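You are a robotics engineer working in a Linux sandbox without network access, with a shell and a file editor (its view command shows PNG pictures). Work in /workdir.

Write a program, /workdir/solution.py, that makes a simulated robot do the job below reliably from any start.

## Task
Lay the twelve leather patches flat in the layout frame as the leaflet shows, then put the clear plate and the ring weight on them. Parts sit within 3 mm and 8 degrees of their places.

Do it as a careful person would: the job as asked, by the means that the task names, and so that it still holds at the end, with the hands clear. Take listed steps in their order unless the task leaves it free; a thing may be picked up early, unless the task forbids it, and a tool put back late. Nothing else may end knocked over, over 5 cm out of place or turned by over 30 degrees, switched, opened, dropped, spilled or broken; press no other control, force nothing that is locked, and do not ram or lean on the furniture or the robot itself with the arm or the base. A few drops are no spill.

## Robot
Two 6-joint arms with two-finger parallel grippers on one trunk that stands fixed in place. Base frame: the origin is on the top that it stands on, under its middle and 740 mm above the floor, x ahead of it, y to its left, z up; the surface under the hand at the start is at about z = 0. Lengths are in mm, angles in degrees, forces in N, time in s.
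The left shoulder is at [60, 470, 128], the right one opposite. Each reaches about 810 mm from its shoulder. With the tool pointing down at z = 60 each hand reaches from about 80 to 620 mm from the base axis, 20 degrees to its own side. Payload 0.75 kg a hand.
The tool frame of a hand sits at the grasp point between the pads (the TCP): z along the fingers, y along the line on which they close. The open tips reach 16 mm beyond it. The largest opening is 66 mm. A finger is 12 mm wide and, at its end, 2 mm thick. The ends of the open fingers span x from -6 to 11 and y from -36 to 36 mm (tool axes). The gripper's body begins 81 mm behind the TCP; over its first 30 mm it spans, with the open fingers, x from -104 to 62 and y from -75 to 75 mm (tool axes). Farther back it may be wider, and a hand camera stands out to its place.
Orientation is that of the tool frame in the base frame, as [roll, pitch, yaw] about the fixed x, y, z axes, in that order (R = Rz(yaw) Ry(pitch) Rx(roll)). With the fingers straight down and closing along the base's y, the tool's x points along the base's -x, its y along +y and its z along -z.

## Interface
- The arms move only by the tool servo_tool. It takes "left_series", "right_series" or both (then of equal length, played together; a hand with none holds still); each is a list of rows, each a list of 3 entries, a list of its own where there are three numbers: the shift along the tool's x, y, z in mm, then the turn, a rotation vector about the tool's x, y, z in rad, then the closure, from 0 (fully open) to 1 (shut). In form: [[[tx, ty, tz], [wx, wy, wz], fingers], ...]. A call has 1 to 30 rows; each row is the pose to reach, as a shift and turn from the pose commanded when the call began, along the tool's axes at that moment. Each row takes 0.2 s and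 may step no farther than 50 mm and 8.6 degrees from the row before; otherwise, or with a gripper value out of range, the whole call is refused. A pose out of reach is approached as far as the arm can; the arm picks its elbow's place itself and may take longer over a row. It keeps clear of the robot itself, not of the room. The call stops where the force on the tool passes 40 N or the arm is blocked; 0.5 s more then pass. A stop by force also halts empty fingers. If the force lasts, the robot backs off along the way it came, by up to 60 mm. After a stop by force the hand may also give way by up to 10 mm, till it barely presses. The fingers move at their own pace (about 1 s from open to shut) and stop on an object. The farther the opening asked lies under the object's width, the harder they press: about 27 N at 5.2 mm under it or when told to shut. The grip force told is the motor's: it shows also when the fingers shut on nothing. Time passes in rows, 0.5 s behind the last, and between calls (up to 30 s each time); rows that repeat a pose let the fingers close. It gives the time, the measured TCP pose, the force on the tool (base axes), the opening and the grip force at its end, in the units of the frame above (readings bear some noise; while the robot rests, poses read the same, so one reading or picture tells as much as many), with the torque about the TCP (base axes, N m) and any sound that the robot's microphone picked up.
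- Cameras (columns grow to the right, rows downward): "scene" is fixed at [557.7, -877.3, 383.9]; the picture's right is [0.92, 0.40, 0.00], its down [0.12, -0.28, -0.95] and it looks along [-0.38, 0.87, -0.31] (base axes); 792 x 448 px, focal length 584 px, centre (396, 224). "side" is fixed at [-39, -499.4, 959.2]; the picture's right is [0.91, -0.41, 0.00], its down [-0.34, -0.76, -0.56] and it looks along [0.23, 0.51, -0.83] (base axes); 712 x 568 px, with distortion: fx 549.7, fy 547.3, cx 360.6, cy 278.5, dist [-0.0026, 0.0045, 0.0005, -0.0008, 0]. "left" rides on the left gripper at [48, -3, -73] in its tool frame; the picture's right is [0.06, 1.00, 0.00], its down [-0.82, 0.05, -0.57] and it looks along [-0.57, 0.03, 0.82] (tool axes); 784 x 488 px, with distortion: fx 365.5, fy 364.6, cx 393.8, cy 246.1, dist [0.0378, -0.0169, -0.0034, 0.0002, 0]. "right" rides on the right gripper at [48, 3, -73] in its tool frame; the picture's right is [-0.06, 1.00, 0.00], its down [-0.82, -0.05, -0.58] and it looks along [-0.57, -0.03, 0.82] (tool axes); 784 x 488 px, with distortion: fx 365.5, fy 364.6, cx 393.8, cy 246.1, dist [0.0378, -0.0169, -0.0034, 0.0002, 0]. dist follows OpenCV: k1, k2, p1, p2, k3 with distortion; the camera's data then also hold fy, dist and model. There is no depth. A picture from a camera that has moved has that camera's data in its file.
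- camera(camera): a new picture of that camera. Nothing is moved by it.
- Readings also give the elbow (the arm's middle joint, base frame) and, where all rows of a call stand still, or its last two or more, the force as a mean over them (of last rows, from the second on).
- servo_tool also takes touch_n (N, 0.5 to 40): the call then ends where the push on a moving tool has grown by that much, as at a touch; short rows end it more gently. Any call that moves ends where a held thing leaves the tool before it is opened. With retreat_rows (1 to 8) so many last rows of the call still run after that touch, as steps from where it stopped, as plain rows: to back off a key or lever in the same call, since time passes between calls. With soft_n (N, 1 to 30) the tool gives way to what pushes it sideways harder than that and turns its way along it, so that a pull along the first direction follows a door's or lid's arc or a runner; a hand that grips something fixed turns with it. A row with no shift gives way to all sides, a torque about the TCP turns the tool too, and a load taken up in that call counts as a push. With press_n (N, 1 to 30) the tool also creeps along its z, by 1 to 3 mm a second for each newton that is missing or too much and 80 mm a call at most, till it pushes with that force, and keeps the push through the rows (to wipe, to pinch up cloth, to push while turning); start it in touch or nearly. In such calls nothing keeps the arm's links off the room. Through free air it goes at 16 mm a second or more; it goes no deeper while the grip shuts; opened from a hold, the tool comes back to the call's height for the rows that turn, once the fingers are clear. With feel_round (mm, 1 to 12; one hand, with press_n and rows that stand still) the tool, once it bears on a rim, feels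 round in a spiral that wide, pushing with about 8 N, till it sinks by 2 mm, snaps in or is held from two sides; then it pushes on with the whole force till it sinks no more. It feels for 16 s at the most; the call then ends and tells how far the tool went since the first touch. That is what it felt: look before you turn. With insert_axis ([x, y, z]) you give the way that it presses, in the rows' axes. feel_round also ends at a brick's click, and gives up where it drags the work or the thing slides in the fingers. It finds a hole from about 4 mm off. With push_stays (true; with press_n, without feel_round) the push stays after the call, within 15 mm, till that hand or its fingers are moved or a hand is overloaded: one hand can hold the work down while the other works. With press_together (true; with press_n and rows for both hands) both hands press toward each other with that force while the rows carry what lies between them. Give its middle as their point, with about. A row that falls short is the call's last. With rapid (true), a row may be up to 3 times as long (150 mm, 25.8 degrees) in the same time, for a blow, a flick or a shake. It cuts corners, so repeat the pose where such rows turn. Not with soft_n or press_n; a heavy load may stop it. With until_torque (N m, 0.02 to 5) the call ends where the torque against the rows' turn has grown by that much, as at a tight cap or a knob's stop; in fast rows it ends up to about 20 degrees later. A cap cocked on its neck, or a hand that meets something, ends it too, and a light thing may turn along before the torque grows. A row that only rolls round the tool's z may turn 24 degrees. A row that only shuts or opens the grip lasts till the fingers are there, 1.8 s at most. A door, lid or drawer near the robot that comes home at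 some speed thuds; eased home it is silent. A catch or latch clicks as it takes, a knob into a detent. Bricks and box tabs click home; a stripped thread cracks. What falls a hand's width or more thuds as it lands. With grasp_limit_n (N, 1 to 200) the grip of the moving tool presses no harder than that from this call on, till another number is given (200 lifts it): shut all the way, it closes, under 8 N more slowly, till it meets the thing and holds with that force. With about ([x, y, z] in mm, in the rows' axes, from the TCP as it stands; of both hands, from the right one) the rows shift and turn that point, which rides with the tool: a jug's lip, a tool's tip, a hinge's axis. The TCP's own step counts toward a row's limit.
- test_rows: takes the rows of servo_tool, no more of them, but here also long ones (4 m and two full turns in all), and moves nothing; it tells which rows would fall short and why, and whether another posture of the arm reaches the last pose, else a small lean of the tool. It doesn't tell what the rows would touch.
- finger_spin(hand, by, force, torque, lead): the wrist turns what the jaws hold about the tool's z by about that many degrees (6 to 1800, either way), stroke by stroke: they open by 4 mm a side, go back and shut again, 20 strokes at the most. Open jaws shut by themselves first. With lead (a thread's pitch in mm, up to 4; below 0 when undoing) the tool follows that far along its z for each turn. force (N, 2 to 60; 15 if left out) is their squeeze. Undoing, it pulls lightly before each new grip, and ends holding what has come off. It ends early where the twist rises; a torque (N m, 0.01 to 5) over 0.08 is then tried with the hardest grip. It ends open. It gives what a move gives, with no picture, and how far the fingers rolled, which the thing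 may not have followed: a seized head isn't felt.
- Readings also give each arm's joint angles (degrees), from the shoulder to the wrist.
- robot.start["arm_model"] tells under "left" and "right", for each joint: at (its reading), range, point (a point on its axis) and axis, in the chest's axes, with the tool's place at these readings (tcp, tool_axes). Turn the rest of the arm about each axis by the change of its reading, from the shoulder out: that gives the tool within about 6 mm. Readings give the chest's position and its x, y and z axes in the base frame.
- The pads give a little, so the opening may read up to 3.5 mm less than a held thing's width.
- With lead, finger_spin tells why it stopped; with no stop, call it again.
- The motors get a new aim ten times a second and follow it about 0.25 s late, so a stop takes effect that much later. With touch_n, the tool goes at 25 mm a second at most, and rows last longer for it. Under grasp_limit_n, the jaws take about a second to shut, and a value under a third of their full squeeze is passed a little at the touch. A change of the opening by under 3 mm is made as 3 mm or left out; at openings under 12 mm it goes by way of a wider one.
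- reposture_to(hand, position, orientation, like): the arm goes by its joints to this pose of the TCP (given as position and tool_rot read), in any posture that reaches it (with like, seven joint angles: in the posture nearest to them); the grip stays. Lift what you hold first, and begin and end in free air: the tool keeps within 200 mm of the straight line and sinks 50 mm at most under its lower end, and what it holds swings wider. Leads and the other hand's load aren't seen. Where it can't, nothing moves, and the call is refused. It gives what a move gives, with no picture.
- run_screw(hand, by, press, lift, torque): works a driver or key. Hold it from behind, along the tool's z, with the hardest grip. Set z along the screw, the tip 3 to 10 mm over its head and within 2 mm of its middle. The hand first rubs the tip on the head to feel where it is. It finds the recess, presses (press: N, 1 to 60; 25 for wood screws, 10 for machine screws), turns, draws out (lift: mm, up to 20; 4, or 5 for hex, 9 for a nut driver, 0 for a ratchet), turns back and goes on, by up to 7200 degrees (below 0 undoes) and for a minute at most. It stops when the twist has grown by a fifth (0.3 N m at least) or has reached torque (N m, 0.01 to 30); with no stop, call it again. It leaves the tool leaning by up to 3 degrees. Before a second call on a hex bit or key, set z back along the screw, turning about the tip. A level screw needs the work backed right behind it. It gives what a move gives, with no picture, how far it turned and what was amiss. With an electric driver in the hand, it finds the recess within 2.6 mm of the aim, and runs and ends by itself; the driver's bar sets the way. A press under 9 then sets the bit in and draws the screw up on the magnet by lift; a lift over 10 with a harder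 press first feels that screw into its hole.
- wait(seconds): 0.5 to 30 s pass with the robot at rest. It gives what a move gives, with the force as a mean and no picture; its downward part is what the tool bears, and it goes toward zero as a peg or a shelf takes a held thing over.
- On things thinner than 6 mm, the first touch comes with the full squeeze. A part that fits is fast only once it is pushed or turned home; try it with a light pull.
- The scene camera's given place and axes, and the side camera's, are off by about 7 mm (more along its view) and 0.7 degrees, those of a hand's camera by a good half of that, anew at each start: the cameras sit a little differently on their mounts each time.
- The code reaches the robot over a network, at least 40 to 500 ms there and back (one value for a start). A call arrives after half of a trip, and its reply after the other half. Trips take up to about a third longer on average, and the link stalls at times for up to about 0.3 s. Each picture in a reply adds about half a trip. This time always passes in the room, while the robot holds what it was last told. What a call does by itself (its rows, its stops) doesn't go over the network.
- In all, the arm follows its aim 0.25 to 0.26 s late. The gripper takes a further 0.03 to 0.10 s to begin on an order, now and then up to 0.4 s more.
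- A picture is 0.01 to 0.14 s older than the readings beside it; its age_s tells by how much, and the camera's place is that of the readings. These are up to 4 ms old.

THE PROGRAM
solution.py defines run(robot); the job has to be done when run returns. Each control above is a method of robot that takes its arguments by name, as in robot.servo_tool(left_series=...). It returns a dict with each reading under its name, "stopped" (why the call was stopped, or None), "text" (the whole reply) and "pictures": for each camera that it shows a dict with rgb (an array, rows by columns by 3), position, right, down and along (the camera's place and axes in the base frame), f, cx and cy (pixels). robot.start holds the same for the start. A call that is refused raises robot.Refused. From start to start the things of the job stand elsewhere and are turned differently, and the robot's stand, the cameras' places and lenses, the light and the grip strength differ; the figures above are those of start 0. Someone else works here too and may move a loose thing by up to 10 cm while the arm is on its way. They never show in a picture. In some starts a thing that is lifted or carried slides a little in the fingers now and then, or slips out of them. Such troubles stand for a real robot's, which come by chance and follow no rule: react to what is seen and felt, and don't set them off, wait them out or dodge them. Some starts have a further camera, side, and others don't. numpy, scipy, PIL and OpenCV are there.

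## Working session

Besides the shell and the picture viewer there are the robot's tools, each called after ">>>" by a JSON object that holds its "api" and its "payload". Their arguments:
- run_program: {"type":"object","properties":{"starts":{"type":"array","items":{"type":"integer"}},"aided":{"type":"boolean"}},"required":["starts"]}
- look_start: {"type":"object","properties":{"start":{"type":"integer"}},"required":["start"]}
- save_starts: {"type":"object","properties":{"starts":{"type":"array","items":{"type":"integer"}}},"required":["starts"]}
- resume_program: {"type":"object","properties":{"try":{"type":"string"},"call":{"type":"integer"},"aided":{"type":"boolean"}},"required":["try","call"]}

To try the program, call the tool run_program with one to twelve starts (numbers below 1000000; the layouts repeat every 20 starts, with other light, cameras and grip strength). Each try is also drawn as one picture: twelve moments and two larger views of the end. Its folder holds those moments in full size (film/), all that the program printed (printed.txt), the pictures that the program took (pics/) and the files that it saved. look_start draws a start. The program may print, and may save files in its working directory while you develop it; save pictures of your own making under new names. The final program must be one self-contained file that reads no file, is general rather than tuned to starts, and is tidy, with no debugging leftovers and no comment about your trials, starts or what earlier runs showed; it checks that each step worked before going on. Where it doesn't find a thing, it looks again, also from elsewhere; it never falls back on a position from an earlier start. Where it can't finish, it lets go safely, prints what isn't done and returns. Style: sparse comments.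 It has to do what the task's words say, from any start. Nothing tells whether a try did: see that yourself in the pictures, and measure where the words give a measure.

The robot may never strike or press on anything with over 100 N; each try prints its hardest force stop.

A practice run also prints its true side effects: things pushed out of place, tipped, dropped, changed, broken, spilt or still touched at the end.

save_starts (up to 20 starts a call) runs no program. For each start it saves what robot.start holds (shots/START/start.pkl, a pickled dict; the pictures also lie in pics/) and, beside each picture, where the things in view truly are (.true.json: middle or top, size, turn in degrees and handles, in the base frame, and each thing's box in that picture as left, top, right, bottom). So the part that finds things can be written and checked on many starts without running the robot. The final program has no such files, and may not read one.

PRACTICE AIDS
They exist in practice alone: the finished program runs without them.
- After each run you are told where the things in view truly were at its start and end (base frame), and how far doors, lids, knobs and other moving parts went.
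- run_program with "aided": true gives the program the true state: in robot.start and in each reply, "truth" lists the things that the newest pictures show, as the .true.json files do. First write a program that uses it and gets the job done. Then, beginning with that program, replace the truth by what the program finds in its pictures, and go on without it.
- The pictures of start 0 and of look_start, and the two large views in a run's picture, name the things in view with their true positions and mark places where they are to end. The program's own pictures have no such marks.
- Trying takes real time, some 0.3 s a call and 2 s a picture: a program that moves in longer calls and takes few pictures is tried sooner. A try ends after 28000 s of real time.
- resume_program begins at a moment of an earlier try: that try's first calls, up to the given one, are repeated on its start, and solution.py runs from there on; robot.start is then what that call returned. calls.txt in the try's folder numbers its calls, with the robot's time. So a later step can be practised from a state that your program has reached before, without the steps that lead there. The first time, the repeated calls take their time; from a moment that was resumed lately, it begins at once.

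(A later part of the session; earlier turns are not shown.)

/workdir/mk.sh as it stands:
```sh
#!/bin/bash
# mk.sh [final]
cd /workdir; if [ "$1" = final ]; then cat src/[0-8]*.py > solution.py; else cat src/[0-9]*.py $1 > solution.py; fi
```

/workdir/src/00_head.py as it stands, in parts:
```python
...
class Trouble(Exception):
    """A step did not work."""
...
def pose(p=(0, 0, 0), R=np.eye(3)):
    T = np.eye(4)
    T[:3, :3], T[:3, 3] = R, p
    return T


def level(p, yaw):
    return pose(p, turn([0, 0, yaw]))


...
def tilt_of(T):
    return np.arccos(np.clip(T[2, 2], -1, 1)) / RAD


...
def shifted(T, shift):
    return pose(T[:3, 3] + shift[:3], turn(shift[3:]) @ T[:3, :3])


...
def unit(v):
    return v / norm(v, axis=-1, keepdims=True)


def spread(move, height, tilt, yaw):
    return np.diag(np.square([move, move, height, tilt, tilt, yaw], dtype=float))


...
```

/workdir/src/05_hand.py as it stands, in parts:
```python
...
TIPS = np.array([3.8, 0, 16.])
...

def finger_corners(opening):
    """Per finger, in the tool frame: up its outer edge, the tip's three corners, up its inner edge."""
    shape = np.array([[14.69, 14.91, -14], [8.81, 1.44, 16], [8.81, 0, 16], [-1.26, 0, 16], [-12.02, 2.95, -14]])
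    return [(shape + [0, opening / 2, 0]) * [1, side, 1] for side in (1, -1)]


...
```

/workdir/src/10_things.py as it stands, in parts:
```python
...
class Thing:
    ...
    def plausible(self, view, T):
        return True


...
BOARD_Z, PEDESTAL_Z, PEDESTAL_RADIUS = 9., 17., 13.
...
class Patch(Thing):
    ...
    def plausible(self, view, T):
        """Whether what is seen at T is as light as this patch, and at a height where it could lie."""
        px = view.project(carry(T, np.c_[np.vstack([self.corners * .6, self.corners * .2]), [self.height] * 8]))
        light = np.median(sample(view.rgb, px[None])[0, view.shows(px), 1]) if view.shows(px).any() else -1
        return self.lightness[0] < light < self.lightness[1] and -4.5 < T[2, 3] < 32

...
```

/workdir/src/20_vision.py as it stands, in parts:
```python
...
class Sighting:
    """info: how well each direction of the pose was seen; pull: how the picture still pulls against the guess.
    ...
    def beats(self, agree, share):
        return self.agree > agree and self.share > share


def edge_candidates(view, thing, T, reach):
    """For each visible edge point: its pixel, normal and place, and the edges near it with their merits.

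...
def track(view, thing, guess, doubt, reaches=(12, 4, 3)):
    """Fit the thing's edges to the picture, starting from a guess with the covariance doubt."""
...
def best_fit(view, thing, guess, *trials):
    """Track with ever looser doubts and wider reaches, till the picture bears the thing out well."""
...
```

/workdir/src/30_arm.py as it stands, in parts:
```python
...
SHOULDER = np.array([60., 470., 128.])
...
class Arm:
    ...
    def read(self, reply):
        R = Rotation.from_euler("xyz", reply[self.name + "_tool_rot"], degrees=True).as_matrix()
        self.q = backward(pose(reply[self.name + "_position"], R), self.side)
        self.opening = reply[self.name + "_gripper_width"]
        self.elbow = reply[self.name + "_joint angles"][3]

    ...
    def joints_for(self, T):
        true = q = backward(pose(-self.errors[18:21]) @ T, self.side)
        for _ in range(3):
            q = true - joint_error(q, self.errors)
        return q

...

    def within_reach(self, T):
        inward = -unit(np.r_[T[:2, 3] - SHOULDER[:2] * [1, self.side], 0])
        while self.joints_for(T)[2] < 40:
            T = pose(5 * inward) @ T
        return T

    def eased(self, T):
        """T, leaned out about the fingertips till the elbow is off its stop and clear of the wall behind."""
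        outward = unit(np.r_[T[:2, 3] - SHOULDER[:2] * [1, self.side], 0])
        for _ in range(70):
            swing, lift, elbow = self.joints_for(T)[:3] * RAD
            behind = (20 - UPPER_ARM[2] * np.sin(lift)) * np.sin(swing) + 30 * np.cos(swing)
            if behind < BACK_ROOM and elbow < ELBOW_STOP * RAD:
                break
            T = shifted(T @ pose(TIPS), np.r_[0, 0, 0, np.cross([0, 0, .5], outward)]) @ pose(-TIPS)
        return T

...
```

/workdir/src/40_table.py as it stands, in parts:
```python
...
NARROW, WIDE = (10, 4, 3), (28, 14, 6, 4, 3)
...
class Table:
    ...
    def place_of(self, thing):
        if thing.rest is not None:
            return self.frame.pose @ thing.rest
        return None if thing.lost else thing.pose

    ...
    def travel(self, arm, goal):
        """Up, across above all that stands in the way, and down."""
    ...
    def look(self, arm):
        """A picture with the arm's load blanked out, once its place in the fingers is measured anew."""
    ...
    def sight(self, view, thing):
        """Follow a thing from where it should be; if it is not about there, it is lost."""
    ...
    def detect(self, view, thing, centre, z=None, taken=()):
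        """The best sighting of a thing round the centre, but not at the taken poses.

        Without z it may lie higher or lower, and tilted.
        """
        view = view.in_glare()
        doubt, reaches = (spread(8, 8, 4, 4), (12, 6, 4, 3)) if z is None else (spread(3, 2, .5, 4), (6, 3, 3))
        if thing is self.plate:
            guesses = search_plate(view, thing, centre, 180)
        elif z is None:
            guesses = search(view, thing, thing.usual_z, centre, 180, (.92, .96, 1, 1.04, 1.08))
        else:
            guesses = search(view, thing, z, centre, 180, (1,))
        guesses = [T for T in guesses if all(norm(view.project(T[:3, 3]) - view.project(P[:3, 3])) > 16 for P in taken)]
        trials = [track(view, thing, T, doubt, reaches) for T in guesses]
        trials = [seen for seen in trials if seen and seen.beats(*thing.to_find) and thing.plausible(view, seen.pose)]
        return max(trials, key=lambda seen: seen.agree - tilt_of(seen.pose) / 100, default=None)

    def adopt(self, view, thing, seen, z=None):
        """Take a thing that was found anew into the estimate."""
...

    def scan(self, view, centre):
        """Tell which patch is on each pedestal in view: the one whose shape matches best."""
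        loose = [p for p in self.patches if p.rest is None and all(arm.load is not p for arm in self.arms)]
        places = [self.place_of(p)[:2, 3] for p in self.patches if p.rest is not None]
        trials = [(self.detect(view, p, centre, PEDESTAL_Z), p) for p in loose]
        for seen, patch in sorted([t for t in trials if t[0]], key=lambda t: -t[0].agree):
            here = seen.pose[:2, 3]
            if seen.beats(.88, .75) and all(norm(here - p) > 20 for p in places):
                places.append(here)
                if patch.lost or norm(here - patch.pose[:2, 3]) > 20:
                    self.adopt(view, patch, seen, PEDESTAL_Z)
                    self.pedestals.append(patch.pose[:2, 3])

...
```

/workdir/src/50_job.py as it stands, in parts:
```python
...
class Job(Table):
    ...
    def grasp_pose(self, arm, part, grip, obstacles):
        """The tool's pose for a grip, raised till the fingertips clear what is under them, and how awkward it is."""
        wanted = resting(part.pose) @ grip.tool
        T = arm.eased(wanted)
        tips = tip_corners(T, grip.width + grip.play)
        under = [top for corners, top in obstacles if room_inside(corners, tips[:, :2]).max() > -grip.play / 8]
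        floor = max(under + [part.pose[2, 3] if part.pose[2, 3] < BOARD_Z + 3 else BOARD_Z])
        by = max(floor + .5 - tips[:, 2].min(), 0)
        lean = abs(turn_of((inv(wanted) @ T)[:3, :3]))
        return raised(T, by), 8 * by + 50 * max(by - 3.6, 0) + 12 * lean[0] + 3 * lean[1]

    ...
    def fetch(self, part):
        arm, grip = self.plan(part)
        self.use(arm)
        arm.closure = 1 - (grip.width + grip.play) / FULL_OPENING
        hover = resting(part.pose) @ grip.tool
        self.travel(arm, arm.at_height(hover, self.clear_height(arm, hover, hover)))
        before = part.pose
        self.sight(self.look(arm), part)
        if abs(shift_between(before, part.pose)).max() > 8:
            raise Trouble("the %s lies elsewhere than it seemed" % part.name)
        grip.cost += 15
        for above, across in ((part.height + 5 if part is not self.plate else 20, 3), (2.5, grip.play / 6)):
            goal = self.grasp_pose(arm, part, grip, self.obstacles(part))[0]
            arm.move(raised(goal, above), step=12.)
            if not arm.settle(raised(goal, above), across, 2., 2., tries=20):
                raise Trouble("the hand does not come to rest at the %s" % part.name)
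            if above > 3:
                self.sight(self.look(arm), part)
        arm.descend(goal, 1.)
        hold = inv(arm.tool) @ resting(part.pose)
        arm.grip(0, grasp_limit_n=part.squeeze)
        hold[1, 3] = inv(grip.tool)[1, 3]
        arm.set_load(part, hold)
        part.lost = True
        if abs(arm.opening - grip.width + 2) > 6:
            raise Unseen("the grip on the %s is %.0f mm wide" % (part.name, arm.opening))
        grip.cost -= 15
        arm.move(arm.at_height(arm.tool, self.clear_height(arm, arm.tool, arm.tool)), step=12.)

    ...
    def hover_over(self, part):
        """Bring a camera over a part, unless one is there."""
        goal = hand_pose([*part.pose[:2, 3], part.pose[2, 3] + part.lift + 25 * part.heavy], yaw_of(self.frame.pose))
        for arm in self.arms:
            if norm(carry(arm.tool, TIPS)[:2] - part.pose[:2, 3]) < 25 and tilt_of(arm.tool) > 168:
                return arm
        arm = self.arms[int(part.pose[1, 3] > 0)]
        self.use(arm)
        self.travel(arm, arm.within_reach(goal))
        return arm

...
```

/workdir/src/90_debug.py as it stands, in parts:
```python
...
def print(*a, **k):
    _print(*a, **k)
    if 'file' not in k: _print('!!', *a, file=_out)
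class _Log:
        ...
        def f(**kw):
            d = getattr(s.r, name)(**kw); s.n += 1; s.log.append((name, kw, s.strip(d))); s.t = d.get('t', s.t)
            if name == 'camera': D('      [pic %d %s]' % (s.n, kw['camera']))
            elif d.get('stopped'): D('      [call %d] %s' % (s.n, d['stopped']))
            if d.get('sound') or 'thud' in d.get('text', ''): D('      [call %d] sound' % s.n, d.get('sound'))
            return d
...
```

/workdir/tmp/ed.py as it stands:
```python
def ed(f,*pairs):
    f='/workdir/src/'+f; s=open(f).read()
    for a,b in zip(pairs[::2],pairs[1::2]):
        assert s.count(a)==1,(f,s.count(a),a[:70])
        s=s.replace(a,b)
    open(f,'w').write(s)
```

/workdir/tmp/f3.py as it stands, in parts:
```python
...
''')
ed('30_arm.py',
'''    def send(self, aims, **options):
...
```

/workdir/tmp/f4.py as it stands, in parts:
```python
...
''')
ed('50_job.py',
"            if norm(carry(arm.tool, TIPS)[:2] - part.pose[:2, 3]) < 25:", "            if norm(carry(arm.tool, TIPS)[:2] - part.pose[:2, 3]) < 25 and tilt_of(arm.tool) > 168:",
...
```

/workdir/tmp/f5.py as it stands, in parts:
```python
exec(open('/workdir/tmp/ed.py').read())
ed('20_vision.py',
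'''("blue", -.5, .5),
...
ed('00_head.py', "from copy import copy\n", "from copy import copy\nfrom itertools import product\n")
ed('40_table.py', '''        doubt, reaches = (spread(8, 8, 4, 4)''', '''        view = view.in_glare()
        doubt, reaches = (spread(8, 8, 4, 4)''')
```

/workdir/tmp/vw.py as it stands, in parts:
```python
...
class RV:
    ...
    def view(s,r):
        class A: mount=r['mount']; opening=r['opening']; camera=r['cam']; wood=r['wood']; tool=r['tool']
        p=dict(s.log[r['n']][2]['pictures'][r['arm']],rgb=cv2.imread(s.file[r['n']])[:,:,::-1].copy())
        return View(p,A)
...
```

```bash
cd /workdir && cat > tmp/p1.py <<'EOF'
exec(open('/workdir/tmp/ed.py').read())
ed('05_hand.py','''def finger_corners(opening):''','''def leaned(T, toward, angle):
    """The tool, turned about its fingertips so that the wrist goes toward a side."""
    return shifted(T @ pose(TIPS), np.r_[0, 0, 0, np.cross([0, 0, angle], toward)]) @ pose(-TIPS)


def finger_corners(opening):''')
ed('30_arm.py','''    def within_reach(self, T):
        inward = -unit(np.r_[T[:2, 3] - SHOULDER[:2] * [1, self.side], 0])
        while self.joints_for(T)[2] < 40:
            T = pose(5 * inward) @ T
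        return T

    def eased(self, T):
        """T, leaned out about the fingertips till the elbow is off its stop and clear of the wall behind."""
        outward = unit(np.r_[T[:2, 3] - SHOULDER[:2] * [1, self.side], 0])
        for _ in range(70):''','''    def outward(self, T):
        return unit(np.r_[T[:2, 3] - SHOULDER[:2] * [1, self.side], 0])

    def within_reach(self, T, lean=0):
        """T, leaned in by so much at most and then drawn in, till the arm reaches it."""
        inward = -self.outward(T)
        while self.joints_for(T)[2] < 40:
            T, lean = leaned(T, inward, 1) if lean > 0 else pose(5 * inward) @ T, lean - 1
        return T

    def eased(self, T):
        """T, leaned out till the elbow is off its stop and clear of the wall behind."""
        outward = self.outward(T)
        for _ in range(70):''','''            T = shifted(T @ pose(TIPS), np.r_[0, 0, 0, np.cross([0, 0, .5], outward)]) @ pose(-TIPS)
''','''            T = leaned(T, outward, .5)
''')
ed('50_job.py','''self.travel(arm, arm.within_reach(goal))''','''self.travel(arm, arm.within_reach(goal, lean=20))''',
'''50 * max(by - 3.6, 0)''','''50 * max(by - 2.8, 0)''',
'''        before = part.pose
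        self.sight(self.look(arm), part)
''','''        before, view = part.pose, self.look(arm)
        if part in self.patches:
            self.identify(view, part)
        self.sight(view, part)
''')
ed('40_table.py','''        trials = [track(view, thing, T, doubt, reaches) for T in guesses]
        trials = [seen for seen in trials if seen and seen.beats(*thing.to_find) and thing.plausible(view, seen.pose)]
        return max(trials, key=lambda seen: seen.agree - tilt_of(seen.pose) / 100, default=None)
''','''        turns = (0, 180) if thing in self.patches else (0,)
        trials = [track(view, thing, T @ level((0, 0, 0), yaw), doubt, reaches) for T in guesses for yaw in turns]
        trials = [seen for seen in trials if seen and seen.beats(*thing.to_find) and thing.plausible(view, seen.pose)]
        return max(trials, key=Sighting.merit, default=None)
''','''    def scan(self, view, centre):
        """Tell which patch is on each pedestal in view: the one whose shape matches best."""
        loose = [p for p in self.patches if p.rest is None and all(arm.load is not p for arm in self.arms)]
        places = [self.place_of(p)[:2, 3] for p in self.patches if p.rest is not None]
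        trials = [(self.detect(view, p, centre, PEDESTAL_Z), p) for p in loose]
''','''    def loose_patches(self):
        return [p for p in self.patches if p.rest is None and all(arm.load is not p for arm in self.arms)]

    def identify(self, view, patch):
        """Some patches are nearly alike, or nearly the same when turned. A close view tells them apart."""
        fits = []
        for rival, yaw in product([p for p in self.loose_patches() if p.colour == patch.colour], (0, 90, 180, 270)):
            seen = best_fit(view, rival, patch.pose @ level((0, 0, 0), yaw), (spread(4, 3, 5, 8), WIDE))
            if seen and seen.beats(*rival.to_find) and rival.plausible(view, seen.pose):
                fits.append((seen.merit() + .05 * (rival is patch and yaw == 0), rival, yaw, seen))
        _, rival, yaw, seen = max(fits, key=lambda fit: fit[0], default=(0, patch, 0, None))
        if rival is not patch or yaw:
            patch.lost = True
            self.adopt(view, rival, seen)
            raise Trouble("the %s was mistaken" % patch.name)

    def scan(self, view, centre):
        """Tell which patch is on each pedestal in view: the one whose shape matches best."""
        places = [self.place_of(p)[:2, 3] for p in self.patches if p.rest is not None]
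        trials = [(self.detect(view, p, centre, PEDESTAL_Z), p) for p in self.loose_patches()]
''')
ed('20_vision.py','''        return self.agree > agree and self.share > share
''','''        return self.agree > agree and self.share > share

    def merit(self):
        return self.agree - tilt_of(self.pose) / 100
''')
EOF
python tmp/p1.py && cat > tmp/t40.py <<'EOF'
# identity margins on stored hover views
exec(open('/workdir/tmp/core.py').read()); exec(open('/workdir/tmp/vw.py').read())
import sys; out=[]
for pat in sys.argv[1:]:
  for d in sorted(glob.glob('/workdir/runs/'+pat+'*')):
    R=RV(d.split('/')[-1]); last=None
    for r in R.views:
        if 'patch' not in r['name'] or r['who']!='sight' or r['n'] not in R.file: continue
        if last and last[0]==r['name'] and r['n']-last[1]<10: continue
        last=(r['name'],r['n']); v=R.view(r); th=R.things[r['name']]; t=time.process_time(); fits=[]
        for rv,yaw in product([p for p in R.patches if p.colour==th.colour],(0,90,180,270)):
            s=best_fit(v,rv,r['guess']@level((0,0,0),yaw),(spread(4,3,5,8),WIDE))
            if s and rv.plausible(v,s.pose): fits.append((s.merit(),s.agree,rv is th and yaw==0,rv.name,yaw,s.share))
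        own=[f for f in fits if f[2]]; riv=max([f for f in fits if not f[2]],default=(0,0,0,'',0,0))
        o=own[0][0] if own else 0; out.append((o,riv[0],time.process_time()-t))
        if o<.85 or riv[0]>o-.12: print(d[-12:],r['n'],r['name'],'own %.2f'%o,'rival %.2f agree %.2f'%riv[:2],riv[3:5],flush=True)
print(len(out)); print(np.percentile(out,[0,5,50,95,100],axis=0))
EOF
(python tmp/t40.py 032_start11 > tmp/o1.txt 2>&1 &) ; python tmp/t40.py 032_start12 032_start13; sleep 2; cat tmp/o1.txt
```

```text
032_start122 70 black patch of column 1 own 0.00 rival 0.00 agree 0.00 ('', 0)
032_start130 370 grey patch of column 4 own 0.66 rival 0.98 agree 0.99 ('grey patch of column 4', 180)
95
[[0.   0.   0.26]
 [0.95 0.   0.29]
 [0.99 0.53 1.04]
 [1.   0.7  1.25]
 [1.   0.98 1.34]]
64
[[0.95 0.   0.28]
 [0.97 0.   0.3 ]
 [0.99 0.54 1.11]
 [1.   0.7  1.26]
 [1.   0.72 1.59]]
```

```bash
cd /workdir && grep -n -E "^STEP|plan|again|!!" runs/032_start114/dbg.txt | sed -E 's/ patch of column /_/' | tail -52 | cut -c1-170
```

```text
384:    plan left cost 32 width 61.2 play 5 tilt 0 yaw 6 at [250.7  436.03  17.     0.     0.    -9.33]
395:STEP grey_2 call 259 t 332.1
412:STEP grey_2 call 281 t 355.7
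420:STEP brown_3 call 282 t 355.7
422:    plan right cost 37 width 35.7 play 14 tilt 8 yaw -90 at [ 311.68 -329.63   16.98    0.     -0.     -2.62]
433:STEP brown_3 call 292 t 373.0
462:STEP brown_3 call 321 t 398.8
469:STEP red_3 call 322 t 398.8
471:    plan left cost 9 width 50.3 play 14 tilt 0 yaw -5 at [325.57 266.52  16.99  -0.     0.    10.88]
482:STEP red_3 call 332 t 414.1
503:STEP red_3 call 347 t 428.5
510:STEP black_3 call 348 t 428.5
512:    plan left cost 9 width 43.2 play 14 tilt 0 yaw -5 at [326.37 437.38  17.03  -0.    -0.   -14.26]
523:STEP black_3 call 356 t 439.8
536:STEP black_3 call 368 t 455.1
538:    plan left cost 79 width 43.2 play 14 tilt 16 yaw -5 at [180.35   8.22   0.     0.     0.    -1.07]
549:STEP black_3 call 380 t 466.6
566:STEP black_3 call 398 t 483.7
574:STEP black_4 call 400 t 485.4
576:    plan right cost 4 width 45.3 play 14 tilt 0 yaw 4 at [ 254.38 -150.15   16.95   -0.      0.      0.58]
587:STEP black_4 call 410 t 500.0
609:STEP black_4 call 439 t 526.2
616:STEP grey_4 call 440 t 526.2
618:    plan right cost 31 width 43.9 play 14 tilt 8 yaw -103 at [ 237.34 -320.02   17.03   -0.     -0.    -10.61]
629:STEP grey_4 call 449 t 540.1
648:STEP grey_4 call 460 t 552.3
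656:STEP red_4 call 461 t 552.3
658:    plan left cost 4 width 51.5 play 14 tilt 0 yaw 4 at [250.32 351.32  17.    -0.     0.     9.7 ]
669:STEP red_4 call 470 t 566.5
682:STEP red_4 call 481 t 581.4
684:    plan left cost 69 width 37.5 play 14 tilt 24 yaw 79 at [179.72  -0.17   0.     0.     0.    -1.57]
695:!! again (call 491): the grip on the red_4 is 0 mm wide
698:STEP red_4 call 495 t 601.4
703:STEP red_4 call 498 t 609.8
705:    plan right cost 91 width 37.5 play 14 tilt 16 yaw 79 at [172.68 -34.42  -0.75   3.     0.18  -3.02]
716:STEP red_4 call 509 t 624.5
733:STEP red_4 call 524 t 638.9
744:!! again (call 526): the red_4 is not seen in the frame
746:STEP red_4 call 527 t 645.3
756:STEP red_4 call 533 t 650.5
764:!! again (call 536): the right arm cannot reach [482. -14.  45.]
766:STEP red_4 call 538 t 656.6
795:STEP red_4 call 545 t 666.5
803:STEP clear plate call 548 t 674.6
805:    plan left cost 0 width 18.0 play 24 tilt 0 yaw 0 at [450.28 351.98  20.28   0.04   0.36  -0.28]
816:STEP clear plate call 561 t 691.1
838:STEP clear plate call 581 t 710.1
845:STEP ring weight call 582 t 710.1
847:    plan right cost 30 width 54.0 play 12 tilt 30 yaw 45 at [ 434.09 -149.17    8.68   -0.25    0.12   -0.09]
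858:STEP ring weight call 591 t 726.8
883:STEP ring weight call 616 t 752.0
890:!! done
```

```bash
cd /workdir && echo "RESUME='/workdir/runs/032_start114/ck_481.pkl'" > tmp/e40.py && ./mk.sh tmp/e40.py && python -c "import ast;ast.parse(open('solution.py').read())"
```

```text
(no output)
```

>>> {"api": "resume_program", "payload": {"try": "runs/032_start114", "call": 481}}

```text
start 114: the program ran to its end; ended at 754 s after 141 calls; force stops 0; side effects: none; picture: runs/033_start114/film.png
truly, at the start (base frame, mm): layout frame middle [330.0, 64.0, 19.0], turned -91.0 degrees; leather patch middle [246.0, -234.0, 19.0], turned -88.0 degrees; leather patch middle [247.0, 263.0, 19.0], turned -102.0 degrees; leather patch middle [316.0, -243.0, 19.0], turned -91.0 degrees; leather patch middle [325.0, 351.0, 19.0], turned -96.0 degrees; leather patch middle [326.0, -156.0, 19.0], turned -82.0 degrees; leather patch middle [245.0, 438.0, 19.0], turned -99.0 degrees; leather patch middle [311.0, -327.0, 19.0], turned -92.0 degrees; leather patch middle [324.0, 267.0, 19.0], turned -79.0 degrees; leather patch middle [320.0, 438.0, 19.0], turned -104.0 degrees; leather patch middle [255.0, -149.0, 19.0], turned -89.0 degrees; leather patch middle [233.0, -319.0, 19.0], turned -100.0 degrees; leather patch middle [244.0, 353.0, 19.0], turned -80.0 degrees; pressing plate middle [447.0, 352.0, 51.0], turned -90.0 degrees; ring weight middle [431.0, -148.0, 25.0], turned 60.0 degrees; patch board middle [360.0, -248.0, 9.0], turned -96.0 degrees
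truly, at the end (base frame, mm): layout frame middle [422.0, 74.0, 19.0], turned -91.0 degrees; leather patch middle [379.0, 151.0, 18.0], turned -92.0 degrees; leather patch middle [422.0, 153.0, 18.0], turned -90.0 degrees; leather patch middle [466.0, 153.0, 18.0], turned -91.0 degrees; leather patch middle [382.0, 101.0, 18.0], turned -90.0 degrees; leather patch middle [426.0, 100.0, 18.0], turned -91.0 degrees; leather patch middle [469.0, 100.0, 18.0], turned -90.0 degrees; leather patch middle [376.0, 48.0, 18.0], turned -91.0 degrees; leather patch middle [416.0, 48.0, 18.0], turned -91.0 degrees; leather patch middle [459.0, 46.0, 18.0], turned -92.0 degrees; leather patch middle [378.0, -6.0, 18.0], turned -90.0 degrees; leather patch middle [422.0, -4.0, 18.0], turned -91.0 degrees; leather patch middle [466.0, -4.0, 18.0], turned -92.0 degrees; pressing plate middle [422.0, 75.0, 51.0], turned -91.0 degrees; ring weight middle [423.0, 76.0, 42.0], turned 75.0 degrees; patch board middle [365.0, 352.0, 11.0], turned -90.0 degrees
done
cpu 6 s, nudges 0
```

```bash
cd /workdir && ./mk.sh && grep -E "^STEP|plan|again|!!|check |REST" runs/033_start114/dbg.txt | sed -E 's/ patch of column /_/' | cut -c1-170 | head -40; mkdir -p tmp/bak/src_033 && cp src/*.py tmp/bak/src_033/
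```

```text
STEP red_4 call 481 t 0
    plan right cost 91 width 37.5 play 14 tilt 16 yaw 79 at [179.72  -0.17   0.     0.     0.    -1.57]
STEP red_4 call 495 t 600.9
STEP red_4 call 524 t 628.6
  check red_4 
      check red_4: agree 1.00 share 0.94 shift [ 0.89 -0.08  0.17  0.03 -0.04 -0.67]
    REST red_4 True [ 0.93 -0.06  0.17  0.03 -0.04 -0.66] 1.17 
STEP red_4 call 532 t 643.5
  check red_4 
      check red_4: agree 1.00 share 0.94 shift [ 0.38 -0.23 -0.08 -0.03  0.02 -0.03]
    REST red_4 True [ 1.3  -0.27 -0.08 -0.03  0.02 -0.69] 1.27 
STEP clear plate call 536 t 652.4
    plan left cost 0 width 18.0 play 24 tilt 0 yaw 0 at [450.33 351.99  20.3    0.04   0.37  -0.28]
STEP clear plate call 546 t 666.9
STEP clear plate call 558 t 679.7
  check clear plate 
      check clear plate: agree 0.87 share 0.47 shift [-0.46 -0.45 -0.25 -0.04  0.22  0.39]
    REST clear plate True [-0.45 -0.45 -0.25 -0.04  0.22  0.39]  
STEP ring weight call 559 t 679.7
    plan right cost 30 width 54.0 play 12 tilt 30 yaw 45 at [ 434.35 -149.15    8.78   -0.25    0.12   -0.09]
STEP ring weight call 569 t 697.1
STEP ring weight call 618 t 742.0
  check ring weight 
      check ring weight: agree 0.90 share 0.74 shift [ 1.51  1.84 -0.12  0.   -0.03 -0.01]
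    REST ring weight True [ 1.05  1.41 20.12 -0.   -0.03 15.37]  
!! done
```

```bash
cd /workdir && ls runs/033_start114 | grep -v ck_; tail -3 solution.py | cut -c1-100
```

```text
calls.txt
dbg.txt
film
film.png
log.pkl
pics
printed.txt
solution.py
views.pkl
    finally:
        pickle.dump(L.log, open('log.pkl', 'wb')); pickle.dump(_views, open('views.pkl', 'wb')); ope
        _print('cpu %.0f s, nudges %d' % (time.process_time() - t0, _out.getvalue().count('  nudge')
```

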